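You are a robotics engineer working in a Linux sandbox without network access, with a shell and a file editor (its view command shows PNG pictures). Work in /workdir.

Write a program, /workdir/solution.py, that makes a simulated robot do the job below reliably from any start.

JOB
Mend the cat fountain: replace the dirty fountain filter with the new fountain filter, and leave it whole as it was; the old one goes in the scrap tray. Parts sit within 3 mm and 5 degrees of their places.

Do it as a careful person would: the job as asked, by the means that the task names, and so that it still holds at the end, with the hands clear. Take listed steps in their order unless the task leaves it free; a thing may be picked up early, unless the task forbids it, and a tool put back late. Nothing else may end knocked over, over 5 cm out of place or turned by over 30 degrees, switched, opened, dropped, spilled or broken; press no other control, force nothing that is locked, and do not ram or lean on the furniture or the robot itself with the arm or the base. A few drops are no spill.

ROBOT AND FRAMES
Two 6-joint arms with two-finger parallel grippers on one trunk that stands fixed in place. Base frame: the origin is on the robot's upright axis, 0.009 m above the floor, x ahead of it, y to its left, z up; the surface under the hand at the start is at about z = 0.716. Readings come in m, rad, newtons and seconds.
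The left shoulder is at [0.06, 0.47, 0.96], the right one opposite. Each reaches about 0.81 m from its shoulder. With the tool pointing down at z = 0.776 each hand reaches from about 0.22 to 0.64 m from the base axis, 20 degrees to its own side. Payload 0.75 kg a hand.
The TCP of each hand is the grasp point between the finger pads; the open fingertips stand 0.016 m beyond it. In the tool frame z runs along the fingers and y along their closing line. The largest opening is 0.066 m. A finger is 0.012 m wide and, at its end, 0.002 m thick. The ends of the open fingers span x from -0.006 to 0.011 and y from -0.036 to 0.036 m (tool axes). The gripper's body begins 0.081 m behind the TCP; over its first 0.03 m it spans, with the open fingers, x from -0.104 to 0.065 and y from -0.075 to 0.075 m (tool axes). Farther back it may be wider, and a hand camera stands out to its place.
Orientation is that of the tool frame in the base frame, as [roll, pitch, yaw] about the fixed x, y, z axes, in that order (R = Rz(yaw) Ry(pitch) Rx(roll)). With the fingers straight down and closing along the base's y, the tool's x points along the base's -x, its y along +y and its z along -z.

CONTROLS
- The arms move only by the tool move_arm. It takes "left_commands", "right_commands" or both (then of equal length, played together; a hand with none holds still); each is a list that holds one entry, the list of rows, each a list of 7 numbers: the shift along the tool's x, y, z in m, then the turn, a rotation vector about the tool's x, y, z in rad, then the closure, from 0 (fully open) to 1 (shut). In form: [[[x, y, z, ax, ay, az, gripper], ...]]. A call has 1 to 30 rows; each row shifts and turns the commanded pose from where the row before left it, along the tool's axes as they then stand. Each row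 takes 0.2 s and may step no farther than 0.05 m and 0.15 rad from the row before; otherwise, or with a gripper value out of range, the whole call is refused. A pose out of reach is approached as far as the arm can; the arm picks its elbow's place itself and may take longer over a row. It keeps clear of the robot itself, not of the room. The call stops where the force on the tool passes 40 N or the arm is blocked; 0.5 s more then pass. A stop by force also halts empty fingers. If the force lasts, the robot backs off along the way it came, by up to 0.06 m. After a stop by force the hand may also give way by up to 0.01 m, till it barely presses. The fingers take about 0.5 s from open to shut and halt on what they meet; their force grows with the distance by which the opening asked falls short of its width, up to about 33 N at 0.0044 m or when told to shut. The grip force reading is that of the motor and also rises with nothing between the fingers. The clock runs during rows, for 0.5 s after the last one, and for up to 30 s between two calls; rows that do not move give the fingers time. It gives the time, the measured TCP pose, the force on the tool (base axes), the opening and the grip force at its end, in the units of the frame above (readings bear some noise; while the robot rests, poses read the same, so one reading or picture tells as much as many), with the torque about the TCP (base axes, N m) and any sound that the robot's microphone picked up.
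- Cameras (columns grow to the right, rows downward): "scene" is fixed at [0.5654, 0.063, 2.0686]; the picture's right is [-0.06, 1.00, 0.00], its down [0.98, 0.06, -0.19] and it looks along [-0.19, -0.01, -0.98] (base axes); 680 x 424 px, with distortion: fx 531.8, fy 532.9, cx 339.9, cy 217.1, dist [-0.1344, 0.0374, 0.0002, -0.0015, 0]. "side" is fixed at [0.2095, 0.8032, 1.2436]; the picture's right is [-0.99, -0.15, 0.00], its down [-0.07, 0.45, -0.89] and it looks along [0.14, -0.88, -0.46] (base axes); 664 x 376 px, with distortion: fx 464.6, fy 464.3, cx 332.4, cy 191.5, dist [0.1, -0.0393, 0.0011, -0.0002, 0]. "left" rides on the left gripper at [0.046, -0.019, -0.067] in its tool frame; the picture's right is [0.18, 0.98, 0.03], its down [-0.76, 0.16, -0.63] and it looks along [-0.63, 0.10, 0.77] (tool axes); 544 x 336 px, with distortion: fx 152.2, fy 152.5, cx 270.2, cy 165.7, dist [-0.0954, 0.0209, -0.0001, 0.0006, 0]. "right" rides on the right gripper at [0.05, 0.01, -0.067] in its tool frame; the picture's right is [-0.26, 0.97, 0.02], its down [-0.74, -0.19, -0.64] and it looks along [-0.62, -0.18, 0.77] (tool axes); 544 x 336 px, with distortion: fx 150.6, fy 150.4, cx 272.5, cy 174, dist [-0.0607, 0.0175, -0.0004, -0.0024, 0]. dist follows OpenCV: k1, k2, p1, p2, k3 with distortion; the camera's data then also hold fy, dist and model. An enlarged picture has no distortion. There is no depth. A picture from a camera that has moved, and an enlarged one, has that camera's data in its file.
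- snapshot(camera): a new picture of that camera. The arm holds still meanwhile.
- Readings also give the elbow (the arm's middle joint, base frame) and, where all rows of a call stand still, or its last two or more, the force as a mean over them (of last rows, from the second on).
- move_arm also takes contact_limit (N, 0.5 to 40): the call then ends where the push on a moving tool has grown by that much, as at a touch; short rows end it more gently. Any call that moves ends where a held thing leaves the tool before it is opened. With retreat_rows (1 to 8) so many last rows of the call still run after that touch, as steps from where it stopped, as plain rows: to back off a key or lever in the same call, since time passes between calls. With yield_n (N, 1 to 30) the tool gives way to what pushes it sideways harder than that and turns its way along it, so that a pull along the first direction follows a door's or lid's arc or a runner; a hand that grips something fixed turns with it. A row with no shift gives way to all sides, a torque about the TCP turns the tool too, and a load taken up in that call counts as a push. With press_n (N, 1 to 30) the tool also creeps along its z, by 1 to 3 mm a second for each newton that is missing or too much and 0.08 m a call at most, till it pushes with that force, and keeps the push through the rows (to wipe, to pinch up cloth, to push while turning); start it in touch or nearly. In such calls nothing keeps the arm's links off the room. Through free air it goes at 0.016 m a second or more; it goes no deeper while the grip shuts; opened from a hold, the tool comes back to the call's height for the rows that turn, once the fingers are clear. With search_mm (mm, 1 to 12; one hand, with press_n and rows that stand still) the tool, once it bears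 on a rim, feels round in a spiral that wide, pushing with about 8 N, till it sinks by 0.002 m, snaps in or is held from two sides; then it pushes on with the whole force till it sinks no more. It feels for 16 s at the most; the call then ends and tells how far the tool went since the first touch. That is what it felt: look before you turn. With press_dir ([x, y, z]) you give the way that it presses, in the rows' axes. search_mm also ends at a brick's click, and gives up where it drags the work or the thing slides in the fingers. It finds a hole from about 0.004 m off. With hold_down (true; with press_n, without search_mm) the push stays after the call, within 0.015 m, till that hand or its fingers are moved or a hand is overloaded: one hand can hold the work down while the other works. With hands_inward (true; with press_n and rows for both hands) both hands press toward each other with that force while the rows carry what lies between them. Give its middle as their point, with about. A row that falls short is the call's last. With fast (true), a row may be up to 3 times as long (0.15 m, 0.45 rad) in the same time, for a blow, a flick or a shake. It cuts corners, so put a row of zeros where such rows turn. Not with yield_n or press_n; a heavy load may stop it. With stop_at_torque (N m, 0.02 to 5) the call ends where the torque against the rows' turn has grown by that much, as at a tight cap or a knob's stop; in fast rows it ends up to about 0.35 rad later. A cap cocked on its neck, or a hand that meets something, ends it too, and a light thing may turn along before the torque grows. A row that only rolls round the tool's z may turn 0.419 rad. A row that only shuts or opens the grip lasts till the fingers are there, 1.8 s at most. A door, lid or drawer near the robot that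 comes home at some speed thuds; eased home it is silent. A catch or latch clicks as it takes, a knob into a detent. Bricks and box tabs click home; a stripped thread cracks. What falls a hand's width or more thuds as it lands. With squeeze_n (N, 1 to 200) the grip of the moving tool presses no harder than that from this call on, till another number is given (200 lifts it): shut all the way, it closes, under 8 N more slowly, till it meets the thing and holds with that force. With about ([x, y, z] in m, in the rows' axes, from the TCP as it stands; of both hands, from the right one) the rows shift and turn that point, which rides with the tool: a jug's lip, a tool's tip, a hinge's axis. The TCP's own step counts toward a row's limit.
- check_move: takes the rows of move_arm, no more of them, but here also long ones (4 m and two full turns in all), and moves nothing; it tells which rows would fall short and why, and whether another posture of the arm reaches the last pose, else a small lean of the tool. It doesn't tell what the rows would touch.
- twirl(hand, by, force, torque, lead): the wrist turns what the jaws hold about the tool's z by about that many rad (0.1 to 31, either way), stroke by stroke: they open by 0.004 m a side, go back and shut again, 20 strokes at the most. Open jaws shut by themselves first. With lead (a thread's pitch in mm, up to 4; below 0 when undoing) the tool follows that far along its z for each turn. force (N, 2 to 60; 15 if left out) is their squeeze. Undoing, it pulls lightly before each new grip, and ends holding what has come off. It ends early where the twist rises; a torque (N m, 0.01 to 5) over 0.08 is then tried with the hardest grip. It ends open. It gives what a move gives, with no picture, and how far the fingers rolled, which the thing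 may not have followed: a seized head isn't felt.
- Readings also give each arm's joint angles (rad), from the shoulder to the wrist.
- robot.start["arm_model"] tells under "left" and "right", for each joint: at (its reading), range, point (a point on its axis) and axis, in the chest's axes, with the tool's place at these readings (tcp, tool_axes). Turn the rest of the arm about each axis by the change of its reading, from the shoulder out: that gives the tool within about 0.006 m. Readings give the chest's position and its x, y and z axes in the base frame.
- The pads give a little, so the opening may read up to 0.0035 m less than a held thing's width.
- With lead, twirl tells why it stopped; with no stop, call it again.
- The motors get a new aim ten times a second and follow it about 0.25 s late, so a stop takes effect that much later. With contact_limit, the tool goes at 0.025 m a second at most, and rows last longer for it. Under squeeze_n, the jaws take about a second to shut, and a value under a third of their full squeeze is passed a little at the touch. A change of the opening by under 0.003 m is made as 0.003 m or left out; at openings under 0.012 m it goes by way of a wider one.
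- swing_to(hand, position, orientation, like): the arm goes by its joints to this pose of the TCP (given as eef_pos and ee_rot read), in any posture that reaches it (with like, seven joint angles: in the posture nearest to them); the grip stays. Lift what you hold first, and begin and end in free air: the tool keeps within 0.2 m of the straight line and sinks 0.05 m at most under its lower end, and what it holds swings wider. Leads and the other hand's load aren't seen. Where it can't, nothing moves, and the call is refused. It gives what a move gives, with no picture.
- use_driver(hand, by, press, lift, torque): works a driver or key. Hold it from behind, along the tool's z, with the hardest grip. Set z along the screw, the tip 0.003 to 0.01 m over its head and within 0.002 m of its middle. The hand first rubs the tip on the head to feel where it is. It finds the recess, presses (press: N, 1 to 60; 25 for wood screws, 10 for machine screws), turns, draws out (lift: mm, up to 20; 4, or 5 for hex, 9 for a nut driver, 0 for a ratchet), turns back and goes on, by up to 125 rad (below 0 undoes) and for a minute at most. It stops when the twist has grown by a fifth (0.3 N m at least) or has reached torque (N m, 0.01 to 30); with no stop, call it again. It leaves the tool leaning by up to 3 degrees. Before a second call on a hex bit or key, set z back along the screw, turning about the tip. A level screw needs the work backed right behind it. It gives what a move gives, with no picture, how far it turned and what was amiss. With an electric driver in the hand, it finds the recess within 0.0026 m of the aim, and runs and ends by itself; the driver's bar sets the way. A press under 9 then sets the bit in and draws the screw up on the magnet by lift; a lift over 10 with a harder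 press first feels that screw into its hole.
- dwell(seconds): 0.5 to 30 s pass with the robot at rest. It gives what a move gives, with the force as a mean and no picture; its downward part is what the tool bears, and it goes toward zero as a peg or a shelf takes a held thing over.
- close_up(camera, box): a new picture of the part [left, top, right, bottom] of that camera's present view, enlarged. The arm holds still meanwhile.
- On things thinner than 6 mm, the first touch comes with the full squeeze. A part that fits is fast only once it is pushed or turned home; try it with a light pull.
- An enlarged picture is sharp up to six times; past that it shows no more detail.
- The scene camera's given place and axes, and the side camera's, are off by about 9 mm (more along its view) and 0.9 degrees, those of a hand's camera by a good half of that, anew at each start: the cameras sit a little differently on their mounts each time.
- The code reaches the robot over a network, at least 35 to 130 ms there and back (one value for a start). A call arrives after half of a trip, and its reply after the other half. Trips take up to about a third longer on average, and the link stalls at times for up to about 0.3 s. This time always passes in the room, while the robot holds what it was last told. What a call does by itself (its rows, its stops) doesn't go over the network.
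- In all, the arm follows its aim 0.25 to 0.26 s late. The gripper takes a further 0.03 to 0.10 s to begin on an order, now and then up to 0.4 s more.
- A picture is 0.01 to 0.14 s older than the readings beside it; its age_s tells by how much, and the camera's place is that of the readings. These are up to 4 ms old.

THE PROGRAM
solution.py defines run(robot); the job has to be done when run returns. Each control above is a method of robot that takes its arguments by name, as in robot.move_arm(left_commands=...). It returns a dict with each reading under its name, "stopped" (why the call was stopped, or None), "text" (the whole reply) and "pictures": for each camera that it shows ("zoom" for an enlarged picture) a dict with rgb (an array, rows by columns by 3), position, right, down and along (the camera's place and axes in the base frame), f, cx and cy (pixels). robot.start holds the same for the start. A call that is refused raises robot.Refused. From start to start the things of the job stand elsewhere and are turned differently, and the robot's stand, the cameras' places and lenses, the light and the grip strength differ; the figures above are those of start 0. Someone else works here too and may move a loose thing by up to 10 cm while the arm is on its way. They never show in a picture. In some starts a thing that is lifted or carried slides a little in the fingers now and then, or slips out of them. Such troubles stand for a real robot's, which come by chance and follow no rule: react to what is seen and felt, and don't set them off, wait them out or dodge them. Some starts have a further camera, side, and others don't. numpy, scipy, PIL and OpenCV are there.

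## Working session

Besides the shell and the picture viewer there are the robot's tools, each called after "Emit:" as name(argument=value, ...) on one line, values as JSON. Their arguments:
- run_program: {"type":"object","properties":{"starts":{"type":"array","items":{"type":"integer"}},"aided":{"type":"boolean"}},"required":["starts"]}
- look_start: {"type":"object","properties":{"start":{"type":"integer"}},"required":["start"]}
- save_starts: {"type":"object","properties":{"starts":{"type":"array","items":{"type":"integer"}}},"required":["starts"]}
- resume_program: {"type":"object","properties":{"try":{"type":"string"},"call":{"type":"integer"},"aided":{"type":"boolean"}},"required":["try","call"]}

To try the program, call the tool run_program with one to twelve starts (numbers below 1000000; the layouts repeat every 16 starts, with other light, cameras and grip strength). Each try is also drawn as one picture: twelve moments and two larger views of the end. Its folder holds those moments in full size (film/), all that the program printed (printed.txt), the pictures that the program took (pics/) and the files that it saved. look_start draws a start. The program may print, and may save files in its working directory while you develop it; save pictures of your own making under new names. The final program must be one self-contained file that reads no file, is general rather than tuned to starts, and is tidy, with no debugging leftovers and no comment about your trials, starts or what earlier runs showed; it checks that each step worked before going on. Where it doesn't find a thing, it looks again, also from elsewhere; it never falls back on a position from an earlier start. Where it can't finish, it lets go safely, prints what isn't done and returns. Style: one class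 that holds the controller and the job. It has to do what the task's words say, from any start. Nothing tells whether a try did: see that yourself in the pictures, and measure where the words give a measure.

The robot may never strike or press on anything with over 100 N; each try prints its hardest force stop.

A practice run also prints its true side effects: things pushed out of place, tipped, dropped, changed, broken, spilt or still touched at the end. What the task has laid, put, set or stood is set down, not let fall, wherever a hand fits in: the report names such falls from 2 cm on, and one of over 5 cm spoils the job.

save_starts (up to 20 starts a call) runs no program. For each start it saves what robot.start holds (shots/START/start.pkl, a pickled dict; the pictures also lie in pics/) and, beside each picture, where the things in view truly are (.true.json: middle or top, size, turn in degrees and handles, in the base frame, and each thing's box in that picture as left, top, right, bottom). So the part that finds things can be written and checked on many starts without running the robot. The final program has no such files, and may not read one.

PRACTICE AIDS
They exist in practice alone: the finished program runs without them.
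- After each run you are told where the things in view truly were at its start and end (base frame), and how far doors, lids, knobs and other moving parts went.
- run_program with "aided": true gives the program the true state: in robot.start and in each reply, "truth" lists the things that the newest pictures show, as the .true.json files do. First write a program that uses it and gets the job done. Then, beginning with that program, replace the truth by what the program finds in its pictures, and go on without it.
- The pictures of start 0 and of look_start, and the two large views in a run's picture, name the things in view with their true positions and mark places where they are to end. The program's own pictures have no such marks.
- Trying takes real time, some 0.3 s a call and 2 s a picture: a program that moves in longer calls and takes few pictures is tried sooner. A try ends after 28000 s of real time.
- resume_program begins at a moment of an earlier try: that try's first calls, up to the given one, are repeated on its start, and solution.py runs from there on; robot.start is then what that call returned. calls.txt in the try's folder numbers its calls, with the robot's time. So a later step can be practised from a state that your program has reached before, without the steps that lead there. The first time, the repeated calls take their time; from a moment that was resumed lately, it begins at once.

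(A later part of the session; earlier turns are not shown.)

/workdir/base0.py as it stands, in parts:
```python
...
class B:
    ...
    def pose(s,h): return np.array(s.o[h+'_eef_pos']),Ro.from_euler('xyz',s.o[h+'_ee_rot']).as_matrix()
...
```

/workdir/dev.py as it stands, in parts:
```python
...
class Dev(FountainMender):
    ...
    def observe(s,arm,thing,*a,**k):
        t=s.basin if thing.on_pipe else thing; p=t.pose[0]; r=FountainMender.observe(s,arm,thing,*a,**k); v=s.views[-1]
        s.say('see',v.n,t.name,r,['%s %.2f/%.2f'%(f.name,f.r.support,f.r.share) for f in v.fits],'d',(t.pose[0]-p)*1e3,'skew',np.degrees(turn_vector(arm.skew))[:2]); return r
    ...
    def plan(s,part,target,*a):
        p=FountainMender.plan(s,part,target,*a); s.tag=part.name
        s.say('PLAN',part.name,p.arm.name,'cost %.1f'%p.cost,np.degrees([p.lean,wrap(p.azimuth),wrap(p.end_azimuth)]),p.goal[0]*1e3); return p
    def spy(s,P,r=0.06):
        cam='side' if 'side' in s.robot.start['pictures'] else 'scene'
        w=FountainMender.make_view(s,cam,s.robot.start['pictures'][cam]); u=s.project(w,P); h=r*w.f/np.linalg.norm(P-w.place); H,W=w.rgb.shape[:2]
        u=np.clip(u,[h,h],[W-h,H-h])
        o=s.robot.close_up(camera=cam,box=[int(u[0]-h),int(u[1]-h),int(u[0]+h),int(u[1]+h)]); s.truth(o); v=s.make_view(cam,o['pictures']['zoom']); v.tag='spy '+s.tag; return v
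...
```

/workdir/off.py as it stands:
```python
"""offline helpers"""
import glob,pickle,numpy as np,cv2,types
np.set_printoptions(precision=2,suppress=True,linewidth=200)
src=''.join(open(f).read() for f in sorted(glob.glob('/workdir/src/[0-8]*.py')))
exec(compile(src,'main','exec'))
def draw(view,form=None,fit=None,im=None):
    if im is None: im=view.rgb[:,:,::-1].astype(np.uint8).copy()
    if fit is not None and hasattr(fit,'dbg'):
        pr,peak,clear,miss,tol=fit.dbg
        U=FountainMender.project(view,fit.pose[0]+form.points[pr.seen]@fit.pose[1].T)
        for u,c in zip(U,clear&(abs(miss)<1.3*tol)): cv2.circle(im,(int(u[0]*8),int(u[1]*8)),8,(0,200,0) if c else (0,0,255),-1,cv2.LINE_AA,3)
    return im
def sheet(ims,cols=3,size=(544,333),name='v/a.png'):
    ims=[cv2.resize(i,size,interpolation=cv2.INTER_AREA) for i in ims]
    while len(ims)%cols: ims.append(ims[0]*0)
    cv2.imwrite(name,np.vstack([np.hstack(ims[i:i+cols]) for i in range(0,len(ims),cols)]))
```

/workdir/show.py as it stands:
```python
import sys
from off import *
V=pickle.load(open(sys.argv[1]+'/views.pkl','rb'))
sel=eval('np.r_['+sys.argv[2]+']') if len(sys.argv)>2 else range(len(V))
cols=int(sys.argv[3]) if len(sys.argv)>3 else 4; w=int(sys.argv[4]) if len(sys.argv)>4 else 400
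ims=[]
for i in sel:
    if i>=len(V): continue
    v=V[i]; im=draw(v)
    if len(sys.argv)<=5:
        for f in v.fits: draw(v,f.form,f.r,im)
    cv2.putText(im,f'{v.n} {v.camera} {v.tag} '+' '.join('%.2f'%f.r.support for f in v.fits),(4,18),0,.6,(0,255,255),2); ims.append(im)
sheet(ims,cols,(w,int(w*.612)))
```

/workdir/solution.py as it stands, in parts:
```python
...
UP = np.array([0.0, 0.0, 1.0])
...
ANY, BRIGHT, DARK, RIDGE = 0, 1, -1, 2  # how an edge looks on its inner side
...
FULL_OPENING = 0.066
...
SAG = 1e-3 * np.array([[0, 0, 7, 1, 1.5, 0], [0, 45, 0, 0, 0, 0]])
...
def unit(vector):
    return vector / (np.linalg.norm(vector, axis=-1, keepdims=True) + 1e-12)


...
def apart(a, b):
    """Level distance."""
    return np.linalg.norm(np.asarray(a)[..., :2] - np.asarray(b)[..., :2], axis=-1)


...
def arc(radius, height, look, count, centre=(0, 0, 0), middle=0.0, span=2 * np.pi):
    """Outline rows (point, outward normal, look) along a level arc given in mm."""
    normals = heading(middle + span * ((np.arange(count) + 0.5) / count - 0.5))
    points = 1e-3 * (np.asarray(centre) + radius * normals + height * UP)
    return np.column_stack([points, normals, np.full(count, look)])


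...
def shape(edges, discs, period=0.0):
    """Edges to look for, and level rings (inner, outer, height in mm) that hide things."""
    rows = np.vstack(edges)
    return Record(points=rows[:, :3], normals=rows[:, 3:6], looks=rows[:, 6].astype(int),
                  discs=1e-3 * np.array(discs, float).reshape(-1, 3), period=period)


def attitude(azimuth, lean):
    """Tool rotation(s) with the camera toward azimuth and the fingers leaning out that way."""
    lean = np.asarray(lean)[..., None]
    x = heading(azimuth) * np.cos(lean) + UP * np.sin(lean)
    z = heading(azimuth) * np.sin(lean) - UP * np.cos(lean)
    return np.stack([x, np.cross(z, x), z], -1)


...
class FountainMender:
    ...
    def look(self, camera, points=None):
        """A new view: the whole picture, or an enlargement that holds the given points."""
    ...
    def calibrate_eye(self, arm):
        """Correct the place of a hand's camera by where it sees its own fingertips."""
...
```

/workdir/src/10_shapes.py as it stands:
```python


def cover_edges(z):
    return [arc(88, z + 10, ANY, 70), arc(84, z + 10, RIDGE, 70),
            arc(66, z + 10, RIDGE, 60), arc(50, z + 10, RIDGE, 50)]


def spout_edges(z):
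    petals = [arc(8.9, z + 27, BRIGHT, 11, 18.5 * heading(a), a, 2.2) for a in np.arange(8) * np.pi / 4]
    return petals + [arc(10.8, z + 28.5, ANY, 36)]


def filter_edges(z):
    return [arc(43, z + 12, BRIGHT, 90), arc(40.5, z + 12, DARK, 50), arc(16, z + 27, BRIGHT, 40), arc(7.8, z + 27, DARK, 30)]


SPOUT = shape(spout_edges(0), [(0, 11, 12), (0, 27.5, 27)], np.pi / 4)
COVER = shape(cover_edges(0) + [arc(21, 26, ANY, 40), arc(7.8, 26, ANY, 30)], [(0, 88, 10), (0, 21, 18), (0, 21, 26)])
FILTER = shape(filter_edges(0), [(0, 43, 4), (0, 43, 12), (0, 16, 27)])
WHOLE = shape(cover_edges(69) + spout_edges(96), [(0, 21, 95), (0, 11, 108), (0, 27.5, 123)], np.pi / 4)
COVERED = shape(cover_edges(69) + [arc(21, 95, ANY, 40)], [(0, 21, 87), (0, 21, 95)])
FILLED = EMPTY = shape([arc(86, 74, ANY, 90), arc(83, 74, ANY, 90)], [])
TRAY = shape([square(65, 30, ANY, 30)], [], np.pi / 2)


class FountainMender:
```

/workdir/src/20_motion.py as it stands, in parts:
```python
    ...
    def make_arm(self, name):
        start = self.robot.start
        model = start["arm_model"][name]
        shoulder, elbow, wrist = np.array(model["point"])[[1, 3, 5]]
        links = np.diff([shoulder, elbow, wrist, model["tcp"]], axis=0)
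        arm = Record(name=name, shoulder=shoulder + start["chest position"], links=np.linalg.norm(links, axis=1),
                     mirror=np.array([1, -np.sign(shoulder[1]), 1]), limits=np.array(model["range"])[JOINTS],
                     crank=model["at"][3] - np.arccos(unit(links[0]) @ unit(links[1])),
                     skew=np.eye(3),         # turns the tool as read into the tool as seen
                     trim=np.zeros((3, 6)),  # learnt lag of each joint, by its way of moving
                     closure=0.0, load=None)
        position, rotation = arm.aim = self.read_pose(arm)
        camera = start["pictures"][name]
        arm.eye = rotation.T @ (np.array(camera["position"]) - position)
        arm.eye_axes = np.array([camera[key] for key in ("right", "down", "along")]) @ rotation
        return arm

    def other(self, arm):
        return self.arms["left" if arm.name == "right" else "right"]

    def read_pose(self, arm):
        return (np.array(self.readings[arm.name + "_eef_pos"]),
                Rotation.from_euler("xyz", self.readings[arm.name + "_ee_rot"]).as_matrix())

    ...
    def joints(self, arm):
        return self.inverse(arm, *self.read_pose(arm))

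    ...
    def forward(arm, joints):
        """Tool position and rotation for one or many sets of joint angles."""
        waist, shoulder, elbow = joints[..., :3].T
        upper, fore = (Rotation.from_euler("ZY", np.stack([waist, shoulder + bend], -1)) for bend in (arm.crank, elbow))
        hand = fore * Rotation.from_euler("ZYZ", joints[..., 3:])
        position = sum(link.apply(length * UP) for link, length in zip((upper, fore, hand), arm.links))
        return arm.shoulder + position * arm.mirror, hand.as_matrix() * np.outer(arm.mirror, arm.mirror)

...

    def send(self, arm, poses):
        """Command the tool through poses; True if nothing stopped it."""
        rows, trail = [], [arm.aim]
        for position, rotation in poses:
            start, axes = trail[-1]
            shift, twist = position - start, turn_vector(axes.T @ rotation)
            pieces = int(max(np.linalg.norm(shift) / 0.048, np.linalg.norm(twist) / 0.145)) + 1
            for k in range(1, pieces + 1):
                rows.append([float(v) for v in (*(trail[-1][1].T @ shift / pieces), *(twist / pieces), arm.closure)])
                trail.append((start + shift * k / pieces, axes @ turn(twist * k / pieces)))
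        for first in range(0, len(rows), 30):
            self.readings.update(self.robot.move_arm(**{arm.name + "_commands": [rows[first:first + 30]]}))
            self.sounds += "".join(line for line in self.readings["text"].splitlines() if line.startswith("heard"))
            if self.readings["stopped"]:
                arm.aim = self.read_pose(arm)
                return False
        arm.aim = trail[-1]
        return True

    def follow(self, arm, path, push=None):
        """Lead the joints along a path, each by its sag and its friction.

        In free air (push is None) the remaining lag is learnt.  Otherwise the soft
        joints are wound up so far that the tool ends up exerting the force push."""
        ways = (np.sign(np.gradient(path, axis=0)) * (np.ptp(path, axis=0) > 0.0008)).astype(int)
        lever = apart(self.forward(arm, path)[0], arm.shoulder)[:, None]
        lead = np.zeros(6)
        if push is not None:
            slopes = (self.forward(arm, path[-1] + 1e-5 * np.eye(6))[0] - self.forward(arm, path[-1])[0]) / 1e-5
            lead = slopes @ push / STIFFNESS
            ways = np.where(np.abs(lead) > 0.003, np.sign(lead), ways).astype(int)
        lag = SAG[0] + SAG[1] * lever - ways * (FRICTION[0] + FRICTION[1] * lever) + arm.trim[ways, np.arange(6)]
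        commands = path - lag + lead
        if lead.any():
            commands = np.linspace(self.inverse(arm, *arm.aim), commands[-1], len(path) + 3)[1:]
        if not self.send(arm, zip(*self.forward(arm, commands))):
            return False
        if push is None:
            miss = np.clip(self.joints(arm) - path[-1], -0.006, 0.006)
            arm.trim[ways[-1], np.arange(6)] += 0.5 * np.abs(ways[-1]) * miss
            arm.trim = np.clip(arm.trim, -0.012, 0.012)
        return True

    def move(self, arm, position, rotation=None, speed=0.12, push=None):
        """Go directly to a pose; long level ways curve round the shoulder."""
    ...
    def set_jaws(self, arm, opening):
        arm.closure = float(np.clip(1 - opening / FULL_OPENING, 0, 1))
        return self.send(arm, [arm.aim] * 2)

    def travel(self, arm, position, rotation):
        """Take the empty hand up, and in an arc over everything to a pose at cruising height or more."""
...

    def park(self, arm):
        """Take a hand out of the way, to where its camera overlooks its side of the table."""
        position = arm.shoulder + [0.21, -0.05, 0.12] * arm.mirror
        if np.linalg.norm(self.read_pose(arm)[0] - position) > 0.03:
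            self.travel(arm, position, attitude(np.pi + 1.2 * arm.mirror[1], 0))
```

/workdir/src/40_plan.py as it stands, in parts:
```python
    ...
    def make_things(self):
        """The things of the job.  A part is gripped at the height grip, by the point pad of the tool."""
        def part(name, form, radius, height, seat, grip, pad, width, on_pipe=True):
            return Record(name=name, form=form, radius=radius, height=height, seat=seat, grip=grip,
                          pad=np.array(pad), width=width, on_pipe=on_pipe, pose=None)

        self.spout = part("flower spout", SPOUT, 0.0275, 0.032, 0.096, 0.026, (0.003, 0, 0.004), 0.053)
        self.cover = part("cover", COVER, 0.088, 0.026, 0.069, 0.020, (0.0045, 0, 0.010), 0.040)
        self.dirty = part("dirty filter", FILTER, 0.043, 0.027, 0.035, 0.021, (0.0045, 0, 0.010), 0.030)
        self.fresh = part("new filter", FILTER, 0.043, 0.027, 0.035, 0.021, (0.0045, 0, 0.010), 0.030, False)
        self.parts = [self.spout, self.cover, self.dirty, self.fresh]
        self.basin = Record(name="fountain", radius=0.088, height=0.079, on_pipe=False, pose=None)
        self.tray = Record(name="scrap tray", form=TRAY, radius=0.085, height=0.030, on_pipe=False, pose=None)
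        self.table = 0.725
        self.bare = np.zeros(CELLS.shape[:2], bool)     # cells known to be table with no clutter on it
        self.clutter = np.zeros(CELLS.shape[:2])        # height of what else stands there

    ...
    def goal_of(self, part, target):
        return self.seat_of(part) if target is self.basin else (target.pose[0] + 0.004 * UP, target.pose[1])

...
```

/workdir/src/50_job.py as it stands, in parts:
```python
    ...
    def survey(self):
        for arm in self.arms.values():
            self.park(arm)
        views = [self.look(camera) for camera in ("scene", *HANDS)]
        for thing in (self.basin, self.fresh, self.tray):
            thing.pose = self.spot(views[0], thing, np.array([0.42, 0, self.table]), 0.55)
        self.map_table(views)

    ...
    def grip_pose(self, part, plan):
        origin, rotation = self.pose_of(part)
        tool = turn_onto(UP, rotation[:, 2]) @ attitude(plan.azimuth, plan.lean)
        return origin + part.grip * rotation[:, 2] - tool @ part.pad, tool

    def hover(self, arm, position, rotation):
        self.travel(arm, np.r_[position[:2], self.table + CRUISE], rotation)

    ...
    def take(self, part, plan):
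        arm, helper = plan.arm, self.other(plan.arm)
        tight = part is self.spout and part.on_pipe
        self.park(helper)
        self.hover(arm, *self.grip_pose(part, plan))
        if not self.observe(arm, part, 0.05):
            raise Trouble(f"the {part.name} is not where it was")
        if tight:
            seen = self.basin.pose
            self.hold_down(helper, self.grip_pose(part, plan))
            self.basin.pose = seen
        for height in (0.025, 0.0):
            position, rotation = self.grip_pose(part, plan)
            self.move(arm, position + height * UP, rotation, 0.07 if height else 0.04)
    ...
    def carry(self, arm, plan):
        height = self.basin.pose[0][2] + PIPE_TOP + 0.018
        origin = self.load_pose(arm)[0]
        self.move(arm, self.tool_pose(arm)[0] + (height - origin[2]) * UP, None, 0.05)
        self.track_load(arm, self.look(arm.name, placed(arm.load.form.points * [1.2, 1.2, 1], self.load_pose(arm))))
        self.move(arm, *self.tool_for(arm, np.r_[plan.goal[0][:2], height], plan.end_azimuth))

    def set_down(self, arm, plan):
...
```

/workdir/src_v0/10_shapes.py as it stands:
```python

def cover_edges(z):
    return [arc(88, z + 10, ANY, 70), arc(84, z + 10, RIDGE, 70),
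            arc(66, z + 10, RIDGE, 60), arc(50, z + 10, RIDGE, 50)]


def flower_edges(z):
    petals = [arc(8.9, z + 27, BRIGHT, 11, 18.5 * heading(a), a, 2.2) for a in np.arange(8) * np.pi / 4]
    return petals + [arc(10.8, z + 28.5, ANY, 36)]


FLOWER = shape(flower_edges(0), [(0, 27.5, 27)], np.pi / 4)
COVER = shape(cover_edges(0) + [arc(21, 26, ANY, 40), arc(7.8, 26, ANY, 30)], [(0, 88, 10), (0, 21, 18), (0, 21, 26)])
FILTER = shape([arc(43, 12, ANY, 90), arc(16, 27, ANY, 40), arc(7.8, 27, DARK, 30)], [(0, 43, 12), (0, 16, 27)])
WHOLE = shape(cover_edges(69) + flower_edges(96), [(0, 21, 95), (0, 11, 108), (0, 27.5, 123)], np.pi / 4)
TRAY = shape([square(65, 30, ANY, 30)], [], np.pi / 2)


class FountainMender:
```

View /workdir/v/a.png

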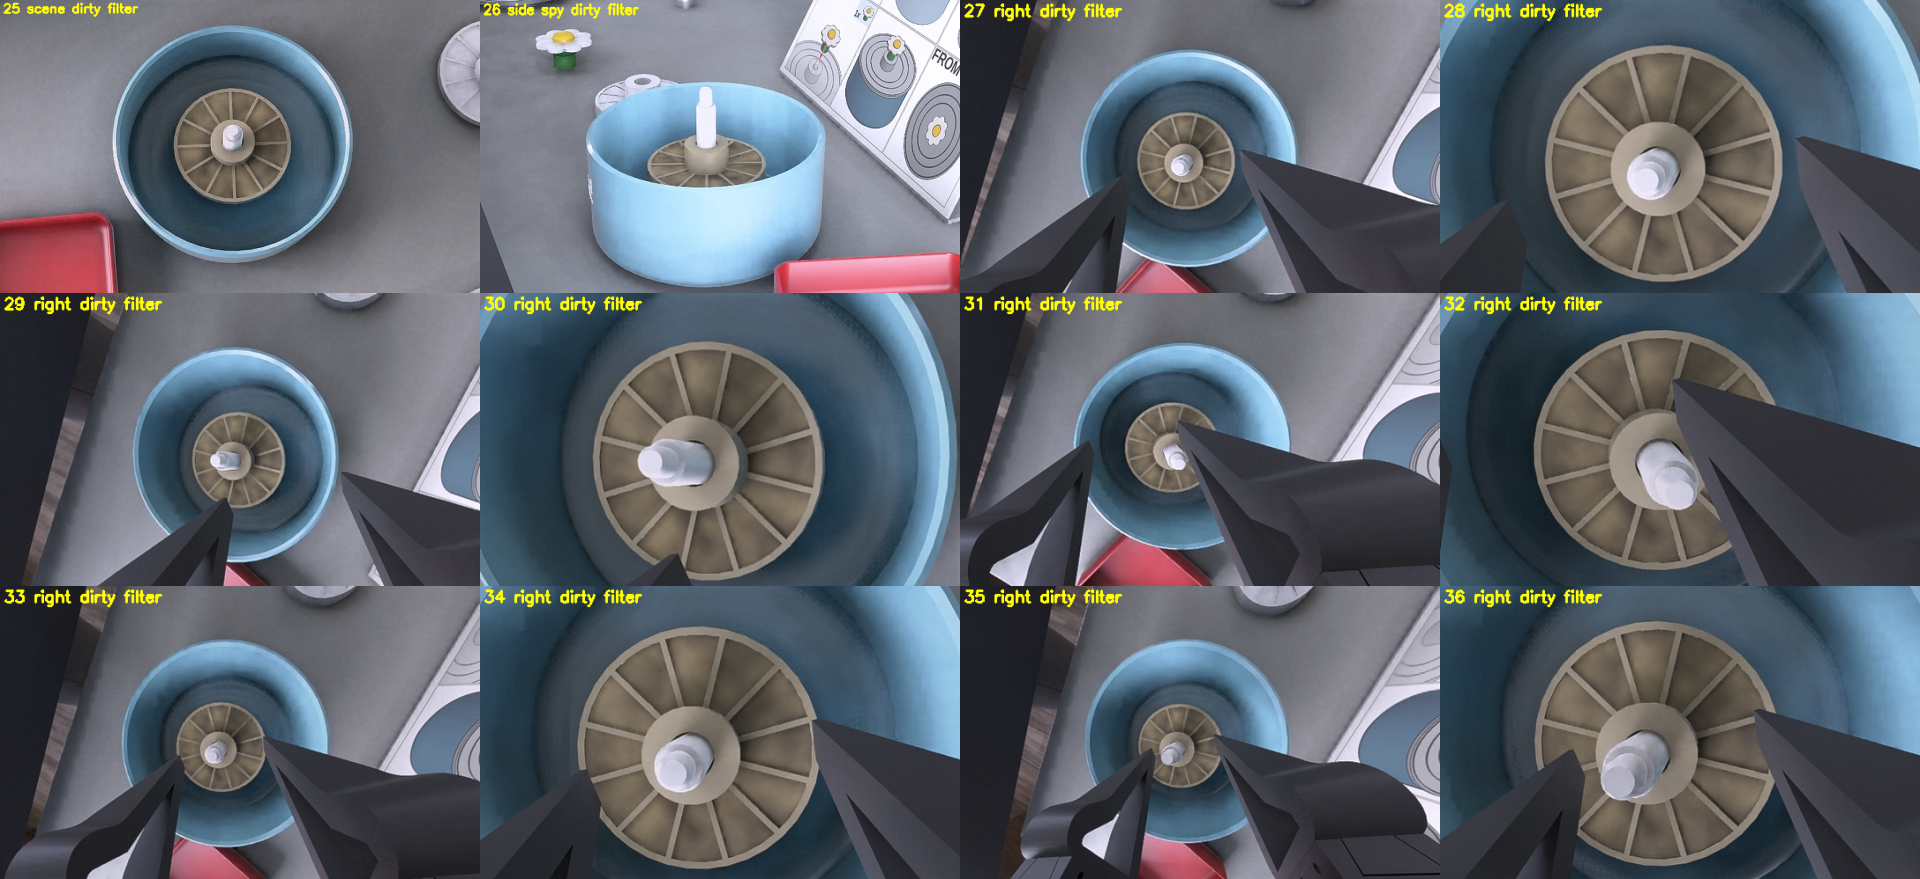

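```bash
cd /workdir && cat > lg.sh <<'E'
#!/bin/sh
# lg.sh run from to
sed 's/  */ /g; s/\[ /[/g' runs/$1/log.txt | awk -v a=${2:-0} -v b=${3:-99999} '$1>=a && $1<=b' | cut -c1-${4:-170}
E
chmod +x lg.sh; ./lg.sh 012_start5 30 106 | grep -v "\[0. 0. 0.\] $"; echo;  ./lg.sh 012_start1 28 46; python show.py runs/012_start5 8:24 4 480
```

```text
31.8 mv r by [-2.7 43. -79.9] err [2.3 3.5 7.8] 1.0 F [-6.7 -9.2 5.7] w 50.2 
31.8 see 10 fountain True ['WHOLE 0.65/0.79'] d [-1. 1.5 -0.5] skew [0.3 1. ]
33.4 mv r by [-3.3 -2. -30.3] err [0.8 2.9 5.3] 0.8 F [-7.1 -7.3 7.3] w 50.2 
33.4 see 11 fountain True ['WHOLE 0.57/0.74'] d [-0.8 -0.8 -0.5] skew [-0.4 1. ]
36.5 mv r by [0. 0. 0.] err [2. -3.3 0.4] 1.5 F [-1.1 -3. 27.6] w 50.2 [-0. -0. -15.] 
37.9 mv l by [1.1 0.3 -37.2] err [0.5 -2.6 6.1] 1.0 F [3.8 -4.1 4.8] w 66.1 
37.9 see 12 fountain True ['WHOLE 0.84/0.88'] d [0.9 0.2 -0.8] skew [0.1 -1.1]
39.9 mv l by [0.3 2.8 -31.9] err [-0.2 -1.8 2.4] 0.5 F [-7.9 7.1 1.8] w 66.1 
39.9 see 13 fountain True ['WHOLE 0.88/0.81'] d [0.4 -0.4 0.1] skew [0.2 -1. ]
41.8 jaws l w 53.2 28.9 moved [-0.4 0.3 -0.4] F [-6.1 6.9 3.3] 
43.2 mv l by [0. 0. 0.] err [0. -1.1 9.5] 0.6 F [-4.8 6.7 -12.1] w 53.2 [0. 0. 6.] heard: pop
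44.6 mv l by [0. 1.1 20.5] err [1.4 -0.9 7.8] 0.8 F [-1.1 1.2 -9. ] w 53.2 
46.0 mv r by [0. 0. 0.] err [0.2 0.2 0.3] 0.2 F [0.7 -0.5 7. ] w 50.2 [-0. -0. -3.] 
48.0 mv r by [-10. -39.3 59.2] err [0.6 3.7 11.4] 1.2 F [7.9 9.2 -8.8] w 50.2 
49.3 mv r by [0. 0. 26.] err [0.7 1.7 9.8] 1.2 F [0.8 -2.1 -9.2] w 50.2 
57.1 travel r err [-0.6 -0.6 -2.7] q [-0.3 -0.5 2. 0. 1.7 -1.5] 
58.2 mv l by [0. 0. -9.3] err [0.6 -0.7 4.1] 0.2 F [4.6 -4.6 5.7] w 53.2 
58.2 load 15 0.93/0.83 grip-pad [-2.1 0.1 1.3] turn [-0.2 -2.4 -0.1]
62.2 mv l by [-29.4 345.9 -4.1] err [2.1 -2.6 3.3] 1.1 F [13.8 -3. -5.6] w 53.2 
64.4 mv l by [-2.1 2.6 -108.3] err [0.8 -3.9 1.3] 0.8 F [-10.8 2.5 6.2] w 53.2 
64.4 load 16 0.98/0.83 grip-pad [-2.1 0.1 1.3] turn [0.4 -0.2 0.2]
73.1 jaws l w 66.1 0.0 moved [0.1 -0.2 -0.8] F [-7.4 3.1 6.9] 
74.9 mv l by [0. 0. 40.] err [1.3 -2.6 2.9] 0.6 F [-3. 0.6 -10.6] w 66.1 
74.9 see 17 flower spout True ['SPOUT 0.96/1.00'] d [-1.4 0.6 1.3] skew [1.3 -0.2]
74.9 PLAN cover left cost 6.2 [24. 11.5 93.6] [335. 590. 721.5]
76.9 mv l by [0. 0. 103.1] err [-2. -1.3 2. ] 0.7 F [-0.8 -1.6 -11.1] w 66.1 
86.5 travel l err [2.4 -0.5 3.5] q [1.2 0.8 1. -0.4 1.3 -1.7] 
86.5 see 18 fountain True ['COVERED 0.83/0.88', 'COVERED 0.83/0.87'] d [2.7 4.9 -3.5] skew [-1.2 -2.1]
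88.6 mv l by [0.4 5.4 -60.7] err [-0.9 -1.8 1. ] 0.7 F [0.7 -5.9 4.8] w 66.1 
88.6 see 19 fountain True ['COVERED 0.87/0.82'] d [-0.1 -0.8 0.1] skew [-1.4 -2.1]
90.4 mv l by [0.8 0.9 -25.9] err [1. -0.9 2.8] 0.6 F [2.8 -4.6 5.8] w 66.1 
90.4 see 20 fountain True ['COVERED 0.89/0.80'] d [0.1 0. 0.1] skew [-1.4 -1.9]
92.2 jaws l w 40.3 29.2 moved [0.7 0.5 -0.2] F [-3. 5.2 5.5] 
94.4 mv l by [0. 0. 56.] err [-0.1 0.8 -2.6] 0.4 F [0.7 2.5 -11.3] w 40.3 
94.4 load 22 0.89/0.74 grip-pad [-2.1 0.4 1.9] turn [-0. -0.2 -0. ]
100.3 mv l by [-17.5 593.4 2.6] err [-0.6 -3.2 -2.4] 1.1 F [15.1 0.4 -5.7] w 40.3 
102.6 mv l by [0.6 3.2 -102.6] err [1.5 -4. -1.7] 1.2 F [-5.9 -0.3 4.9] w 40.3 
102.6 load 23 0.83/0.74 grip-pad [-2.1 0.4 1.8] turn [0.2 0. 0.1]

29.8 travel l err [1.6 -2.9 16.7] q [0.8 0.6 1.4 1. 0.5 1.9] 
29.8 see 10 fountain True ['WHOLE 0.78/0.89', 'WHOLE 0.77/0.89'] d [-5.4 -5.4 -2.9] skew [1.1 -0.7]
32.4 mv l by [1.9 -47.5 -81.9] err [3. -3.3 14.4] 1.6 F [-10.6 13.3 5.2] w 50.0 
32.4 see 11 fountain True ['WHOLE 0.76/0.79'] d [-1.5 -1.8 2.7] skew [1. -0.7]
33.8 mv l by [-4.5 1.5 -33.8] err [1.9 -3.3 11.5] 1.3 F [-8.9 13.9 6.4] w 50.0 
33.8 see 12 fountain True ['WHOLE 0.72/0.72'] d [-0.4 -0.8 -0.9] skew [0.7 -0.1]
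35.5 mv l by [-2.3 2.6 -22.4] err [1.9 -1.9 7.7] 0.6 F [-10.7 13.8 6.7] w 50.0 [0. 0. 0.] 
36.9 mv l by [0. 0. 0.] err [-2.7 -0.3 -0.1] 0.9 F [-5.1 7. 23.9] w 50.0 [-0. -0. -15.] 
38.2 mv r by [-6.1 -11.1 -39.4] err [2.9 1.5 4.3] 0.9 F [3.4 2.1 5.5] w 65.9 
38.2 see 13 fountain True ['WHOLE 0.87/0.89'] d [-0.9 -0.3 -0.1] skew [1.1 2.1]
39.9 mv r by [-3.8 -1.8 -29.4] err [1.8 0.2 2. ] 0.9 F [1.3 1.3 5. ] w 65.9 
39.9 see 14 fountain True ['WHOLE 0.85/0.81'] d [0. 0.2 -0.3] skew [1.1 2.1]
41.7 jaws r w 52.9 33.1 moved [-1.4 -0.2 -0.7] F [-3.2 -1.9 5.7] 
43.1 mv r by [0. 0. 0.] err [-0.1 0. 0.1] 0.3 F [-1. -1.3 -20.2] w 52.9 [0. 0. 6.] 
44.4 mv r by [0.1 0. -0.1] err [9. 8.8 28.2] 3.8 F [0. -0.5 -8.5] w 52.9 [0. 0. 10.] heard: pop
45.6 mv r by [-9. -8.8 1.8] err [3.8 0.2 7.3] 1.2 F [0.1 1.1 -8.8] w 52.9 
```

View /workdir/v/a.png

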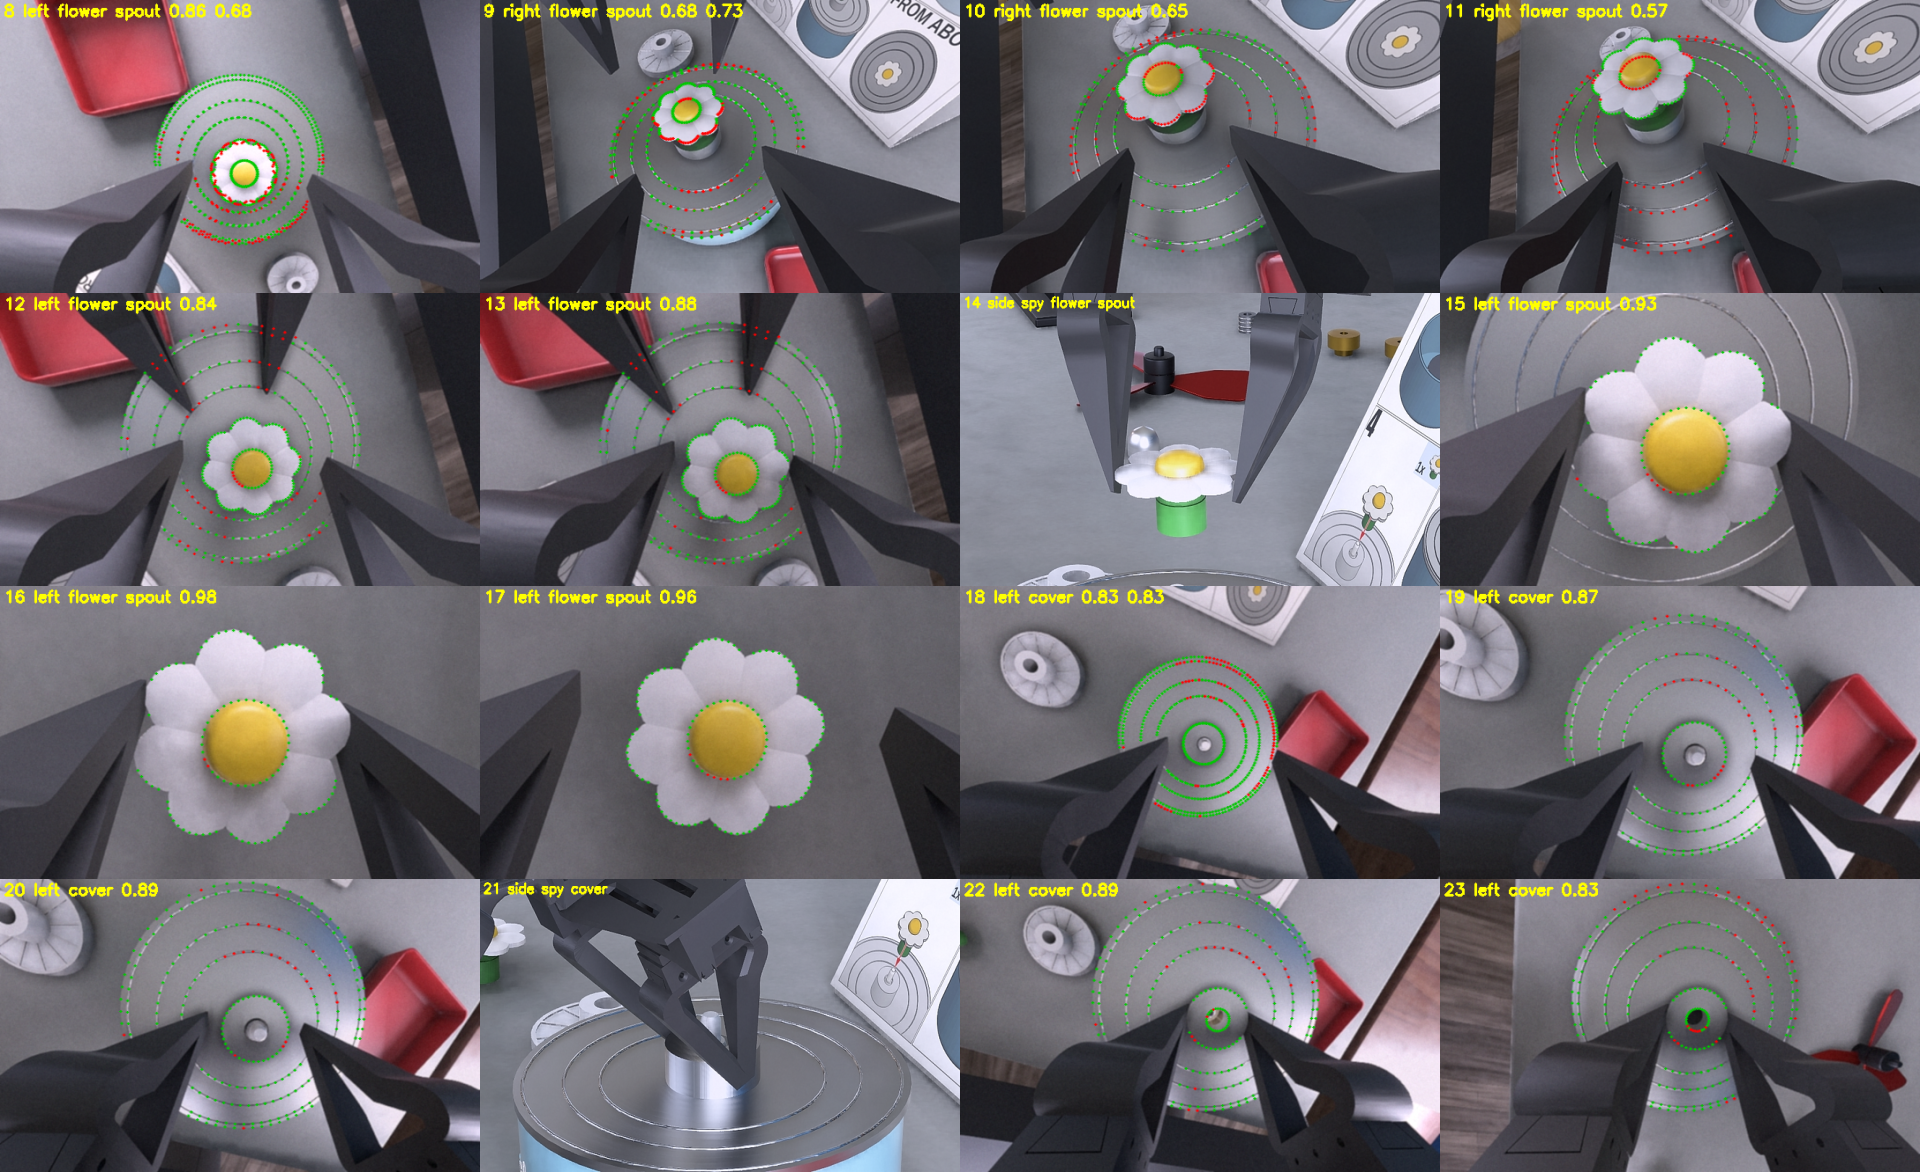

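```bash
cd /workdir && python - <<'E'
p='/workdir/src/20_motion.py'; s=open(p).read()
s=s.replace('''        position, rotation = arm.aim = self.read_pose(arm)
''','''        self.guess_aim(arm)
        position, rotation = self.read_pose(arm)
''')
s=s.replace('''                arm.aim = self.read_pose(arm)
                return False
''','''                for either in self.arms.values():
                    self.guess_aim(either)
                return False
''')
s=s.replace('''    def send(self, arm, poses):''','''    def guess_aim(self, arm):
        """At the start and after a stop, the command is what holds the arm where it is."""
        sag = SAG[0] + SAG[1] * apart(self.read_pose(arm)[0], arm.shoulder)
        arm.aim, arm.aim_known = self.forward(arm, self.joints(arm) - sag), False

    def send(self, arm, poses):''')
a=s.index('    def park')
s=s[:a]+'''    def park(self, arm):
        """Take a hand out of the way, to where its camera overlooks its side of the table."""
        position, rotation = arm.shoulder + [0.21, -0.05, 0.12] * arm.mirror, attitude(np.pi + 1.2 * arm.mirror[1], 0)
        if np.linalg.norm(self.read_pose(arm)[0] - position) > 0.03:
            self.travel(arm, position, rotation)
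        if not arm.aim_known:
            self.readings.update(self.robot.swing_to(
                hand=arm.name, position=position.tolist(), like=self.readings[arm.name + "_joint angles"],
                orientation=Rotation.from_matrix(rotation).as_euler("xyz").tolist()))
            arm.aim, arm.aim_known = (position, rotation), True
'''
s=s.replace("        if push is None:\n            miss","        if push is None and arm.aim_known:\n            miss")
open(p,'w').write(s)
p='/workdir/src/10_shapes.py'; s=open(p).read()
s=s.replace('''FILLED = EMPTY = shape([arc(86, 74, ANY, 90), arc(83, 74, ANY, 90)], [])''','''RIM = [arc(86, 74, ANY, 90), arc(83, 74, ANY, 90)]
EMPTY = shape(RIM, [])
FILLED = shape(RIM + filter_edges(40)[:3], [(0, 16, 67), (0, 7, 80), (0, 7, 95), (0, 5, 107)])''')
open(p,'w').write(s)
p='/workdir/src/40_plan.py'; s=open(p).read()
s=s.replace("0.027, 0.035,","0.027, 0.040,")
open(p,'w').write(s)
p='/workdir/src/50_job.py'; s=open(p).read()
s=s.replace('''        self.park(helper)
        self.hover(''','''        self.park(helper)
        self.set_jaws(arm, FULL_OPENING)
        self.hover(''')
open(p,'w').write(s)
E
cat > e8.py <<'E'
def tour(s,a,thing,g,R,h0):
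    s.hover(a,g,R); sk=a.skew; po=thing.pose
    for h,d,e in((.175,0,0),(.16,.06,0),(.15,0,.07),(.14,-.06,0),(h0,0,0)):
        rad=unit((g-a.shoulder)*[1,1,0])
        s.move(a,np.r_[g[:2],s.table+h]+d*np.cross(UP,rad)-e*rad,R); s.observe(a,thing); a.skew=sk; thing.pose=po
def main(s):
    for a in s.arms.values(): s.calibrate_eye(a)
    s.survey()
    for part in (s.spout,s.cover,s.dirty):
        p=s.plan(part,s.tray if part is s.dirty else None); a=p.arm; c=s.basin.pose[0]
        s.park(s.other(a)); s.set_jaws(a,1); s.hover(a,*s.grip_pose(part,p)); s.observe(a,part,.05)
        if part is s.spout:
            s.scene_shift=d=s.basin.pose[0]-c; s.table=s.basin.pose[0][2]; p.goal[0][2]=s.table
            for t in(s.tray,s.fresh): t.pose=(t.pose[0]+d,t.pose[1])
        tour(s,a,s.basin,*s.grip_pose(part,p),.14)
        s.take(part,p)
        s.carry(a,p)
        if part is s.dirty: s.observe(a,s.tray,.03); p.goal=s.goal_of(part,s.tray)
        s.set_down(a,p)
    s.tag='inside'; g,R=s.grip_pose(Record(on_pipe=True,seat=.04,grip=.02,pad=s.dirty.pad),p); tour(s,a,s.basin,g,R,.11); s.look(a.name,s.basin.pose[0]+FILTER.points+.06*UP)
    s.spy(s.basin.pose[0]+.09*UP,.025); s.spy(s.spout.pose[0]+.015*UP,.03)
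    p=s.plan(s.fresh,s.basin); a=p.arm; s.park(s.other(a)); s.set_jaws(a,1); s.hover(a,*s.grip_pose(s.fresh,p)); s.observe(a,s.fresh,.05)
    tour(s,a,s.fresh,*s.grip_pose(s.fresh,p),.1); s.take(s.fresh,p)
E
cat src/*.py dev.py e8.py > solution.py
```

```text
(no output)
```

Emit:
run_program(starts=[0,2,3,5,8,13], aided=true)

```text
start 0: the program ran to its end; ended at 236 s after 183 calls; force stops 0; side effects: cf filter is still touched; picture: runs/013_start0/film.png
truly, at the start (base frame, m): cat fountain basin middle [0.408, 0.036, 0.77], turned -103.0 degrees; new fountain filter middle [0.35, 0.242, 0.73], turned 140.0 degrees; fountain cover middle [0.408, 0.036, 0.798], turned -103.0 degrees; flower spout middle [0.408, 0.036, 0.828], turned -103.0 degrees; scrap top [0.475, -0.134, 0.72], turned -85.0 degrees; scrap tray middle [0.475, -0.134, 0.731], turned -85.0 degrees; leaflet middle [0.645, 0.035, 0.812], turned -95.0 degrees
truly, at the end (base frame, m): cat fountain basin middle [0.409, 0.036, 0.77], turned -103.0 degrees; new fountain filter middle [0.353, 0.241, 0.73], turned 141.0 degrees; fountain cover middle [0.415, 0.428, 0.729], turned -52.0 degrees; flower spout middle [0.51, 0.195, 0.732], turned -86.0 degrees; dirty fountain filter middle [0.494, -0.096, 0.748], turned -125.0 degrees; scrap top [0.481, -0.129, 0.72], turned -84.0 degrees; leaflet middle [0.645, 0.035, 0.812], turned -95.0 degrees; nose cone middle [0.58, 0.529, 0.726], turned -82.0 degrees; scrap tray middle [0.481, -0.129, 0.731], turned -84.0 degrees

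start 2: the program ran to its end; ended at 233 s after 184 calls; force stops 0; side effects: cf filter is still touched; picture: runs/013_start2/film.png
truly, at the start (base frame, m): cat fountain basin middle [0.389, 0.027, 0.781], turned -72.0 degrees; new fountain filter middle [0.312, 0.219, 0.741], turned 85.0 degrees; fountain cover middle [0.389, 0.027, 0.81], turned -72.0 degrees; flower spout middle [0.389, 0.027, 0.839], turned -72.0 degrees; scrap top [0.465, -0.217, 0.732], turned -102.0 degrees; scrap tray middle [0.465, -0.217, 0.743], turned -102.0 degrees; leaflet middle [0.599, 0.042, 0.823], turned -77.0 degrees
truly, at the end (base frame, m): cat fountain basin middle [0.391, 0.026, 0.781], turned -74.0 degrees; new fountain filter middle [0.314, 0.218, 0.741], turned 85.0 degrees; fountain cover middle [0.398, 0.401, 0.741], turned -33.0 degrees; flower spout middle [0.454, 0.232, 0.744], turned -50.0 degrees; dirty fountain filter middle [0.457, -0.253, 0.76], turned -94.0 degrees; scrap top [0.464, -0.222, 0.732], turned -102.0 degrees; leaflet middle [0.599, 0.042, 0.823], turned -77.0 degrees; nose cone middle [0.542, 0.526, 0.737], turned -85.0 degrees

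start 3: the program ran to its end; ended at 234 s after 183 calls; force stops 0; side effects: cf filter is still touched; picture: runs/013_start3/film.png
truly, at the start (base frame, m): cat fountain basin middle [0.425, -0.001, 0.775], turned -115.0 degrees; new fountain filter middle [0.34, 0.19, 0.735], turned 67.0 degrees; fountain cover middle [0.425, -0.001, 0.803], turned -115.0 degrees; flower spout middle [0.425, -0.001, 0.833], turned -115.0 degrees; scrap top [0.389, -0.182, 0.725], turned -107.0 degrees; scrap tray middle [0.389, -0.182, 0.736], turned -107.0 degrees; leaflet middle [0.635, -0.027, 0.817], turned -103.0 degrees
truly, at the end (base frame, m): cat fountain basin middle [0.43, -0.003, 0.775], turned -116.0 degrees; new fountain filter middle [0.339, 0.189, 0.735], turned 64.0 degrees; fountain cover middle [0.38, 0.381, 0.734], turned -57.0 degrees; flower spout middle [0.503, 0.153, 0.737], turned -98.0 degrees; dirty fountain filter middle [0.386, -0.183, 0.739], turned -128.0 degrees; scrap top [0.389, -0.182, 0.725], turned -107.0 degrees; leaflet middle [0.635, -0.027, 0.817], turned -103.0 degrees; nose cone middle [0.61, 0.445, 0.731], turned -53.0 degrees; scrap tray middle [0.389, -0.182, 0.736], turned -107.0 degrees

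start 5: the program ran to its end; ended at 239 s after 188 calls; force stops 0; side effects: none; picture: runs/013_start5/film.png
truly, at the start (base frame, m): cat fountain basin middle [0.355, -0.015, 0.774], turned -110.0 degrees; new fountain filter middle [0.372, 0.199, 0.734], turned 22.0 degrees; fountain cover middle [0.355, -0.015, 0.802], turned -110.0 degrees; flower spout middle [0.355, -0.015, 0.832], turned -110.0 degrees; scrap top [0.408, -0.198, 0.724], turned -107.0 degrees; leaflet middle [0.596, 0.077, 0.816], turned -89.0 degrees; scrap tray middle [0.408, -0.198, 0.735], turned -107.0 degrees
truly, at the end (base frame, m): cat fountain basin middle [0.356, -0.015, 0.774], turned -110.0 degrees; new fountain filter middle [0.278, 0.219, 0.734], turned 20.0 degrees; fountain cover middle [0.336, 0.585, 0.733], turned -29.0 degrees; flower spout middle [0.33, 0.326, 0.736], turned -81.0 degrees; dirty fountain filter middle [0.407, -0.205, 0.738], turned -93.0 degrees; scrap top [0.408, -0.198, 0.724], turned -107.0 degrees; leaflet middle [0.596, 0.077, 0.816], turned -89.0 degrees; nose cone middle [0.496, 0.442, 0.73], turned -120.0 degrees; three-vaned rotor middle [0.563, 0.562, 0.736], turned -124.0 degrees; scrap tray middle [0.408, -0.198, 0.735], turned -107.0 degrees

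start 8: the program ran to its end; ended at 255 s after 195 calls; force stops 0; side effects: cf filter is still touched; picture: runs/013_start8/film.png
truly, at the start (base frame, m): cat fountain basin middle [0.409, -0.024, 0.784], turned -52.0 degrees; new fountain filter middle [0.314, 0.212, 0.744], turned -32.0 degrees; fountain cover middle [0.409, -0.024, 0.813], turned -52.0 degrees; flower spout middle [0.409, -0.024, 0.842], turned -52.0 degrees; scrap top [0.491, -0.197, 0.735], turned -70.0 degrees; scrap tray middle [0.491, -0.197, 0.746], turned -70.0 degrees; leaflet middle [0.728, 0.027, 0.827], turned -96.0 degrees; nose cone middle [0.491, 0.439, 0.74], turned -50.0 degrees
truly, at the end (base frame, m): cat fountain basin middle [0.409, -0.023, 0.784], turned -52.0 degrees; new fountain filter middle [0.314, 0.211, 0.744], turned -33.0 degrees; fountain cover middle [0.519, 0.188, 0.744], turned -29.0 degrees; flower spout middle [0.318, -0.179, 0.747], turned -55.0 degrees; dirty fountain filter middle [0.409, -0.022, 0.784], turned -53.0 degrees; scrap top [0.49, -0.194, 0.735], turned -70.0 degrees; nose cone middle [0.491, 0.439, 0.74], turned -50.0 degrees; three-vaned rotor middle [0.495, 0.597, 0.747], turned -140.0 degrees; brass thumb nut middle [0.585, 0.565, 0.739], turned -141.0 degrees; leaflet middle [0.728, 0.027, 0.827], turned -96.0 degrees; scrap tray middle [0.49, -0.194, 0.746], turned -70.0 degrees

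start 13: the program ran to its end; ended at 228 s after 183 calls; force stops 0; side effects: cf filter is still touched; picture: runs/013_start13/film.png
truly, at the start (base frame, m): cat fountain basin middle [0.359, -0.004, 0.787], turned -86.0 degrees; new fountain filter middle [0.522, 0.19, 0.747], turned 91.0 degrees; fountain cover middle [0.359, -0.004, 0.816], turned -86.0 degrees; flower spout middle [0.359, -0.004, 0.845], turned -86.0 degrees; scrap top [0.424, -0.228, 0.738], turned -112.0 degrees; scrap tray middle [0.424, -0.228, 0.749], turned -112.0 degrees; leaflet middle [0.624, -0.154, 0.829], turned -108.0 degrees
truly, at the end (base frame, m): cat fountain basin middle [0.36, -0.004, 0.787], turned -87.0 degrees; new fountain filter middle [0.523, 0.189, 0.747], turned 90.0 degrees; fountain cover middle [0.392, 0.344, 0.747], turned -49.0 degrees; flower spout middle [0.304, 0.188, 0.75], turned -75.0 degrees; dirty fountain filter middle [0.468, -0.227, 0.764], turned -114.0 degrees; scrap top [0.443, -0.229, 0.738], turned -112.0 degrees; nose cone middle [0.549, 0.416, 0.743], turned -82.0 degrees; leaflet middle [0.624, -0.154, 0.829], turned -108.0 degrees; scrap tray middle [0.443, -0.229, 0.749], turned -112.0 degrees; brass thumb nut middle [0.795, 0.536, 0.742], turned -146.0 degrees
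```

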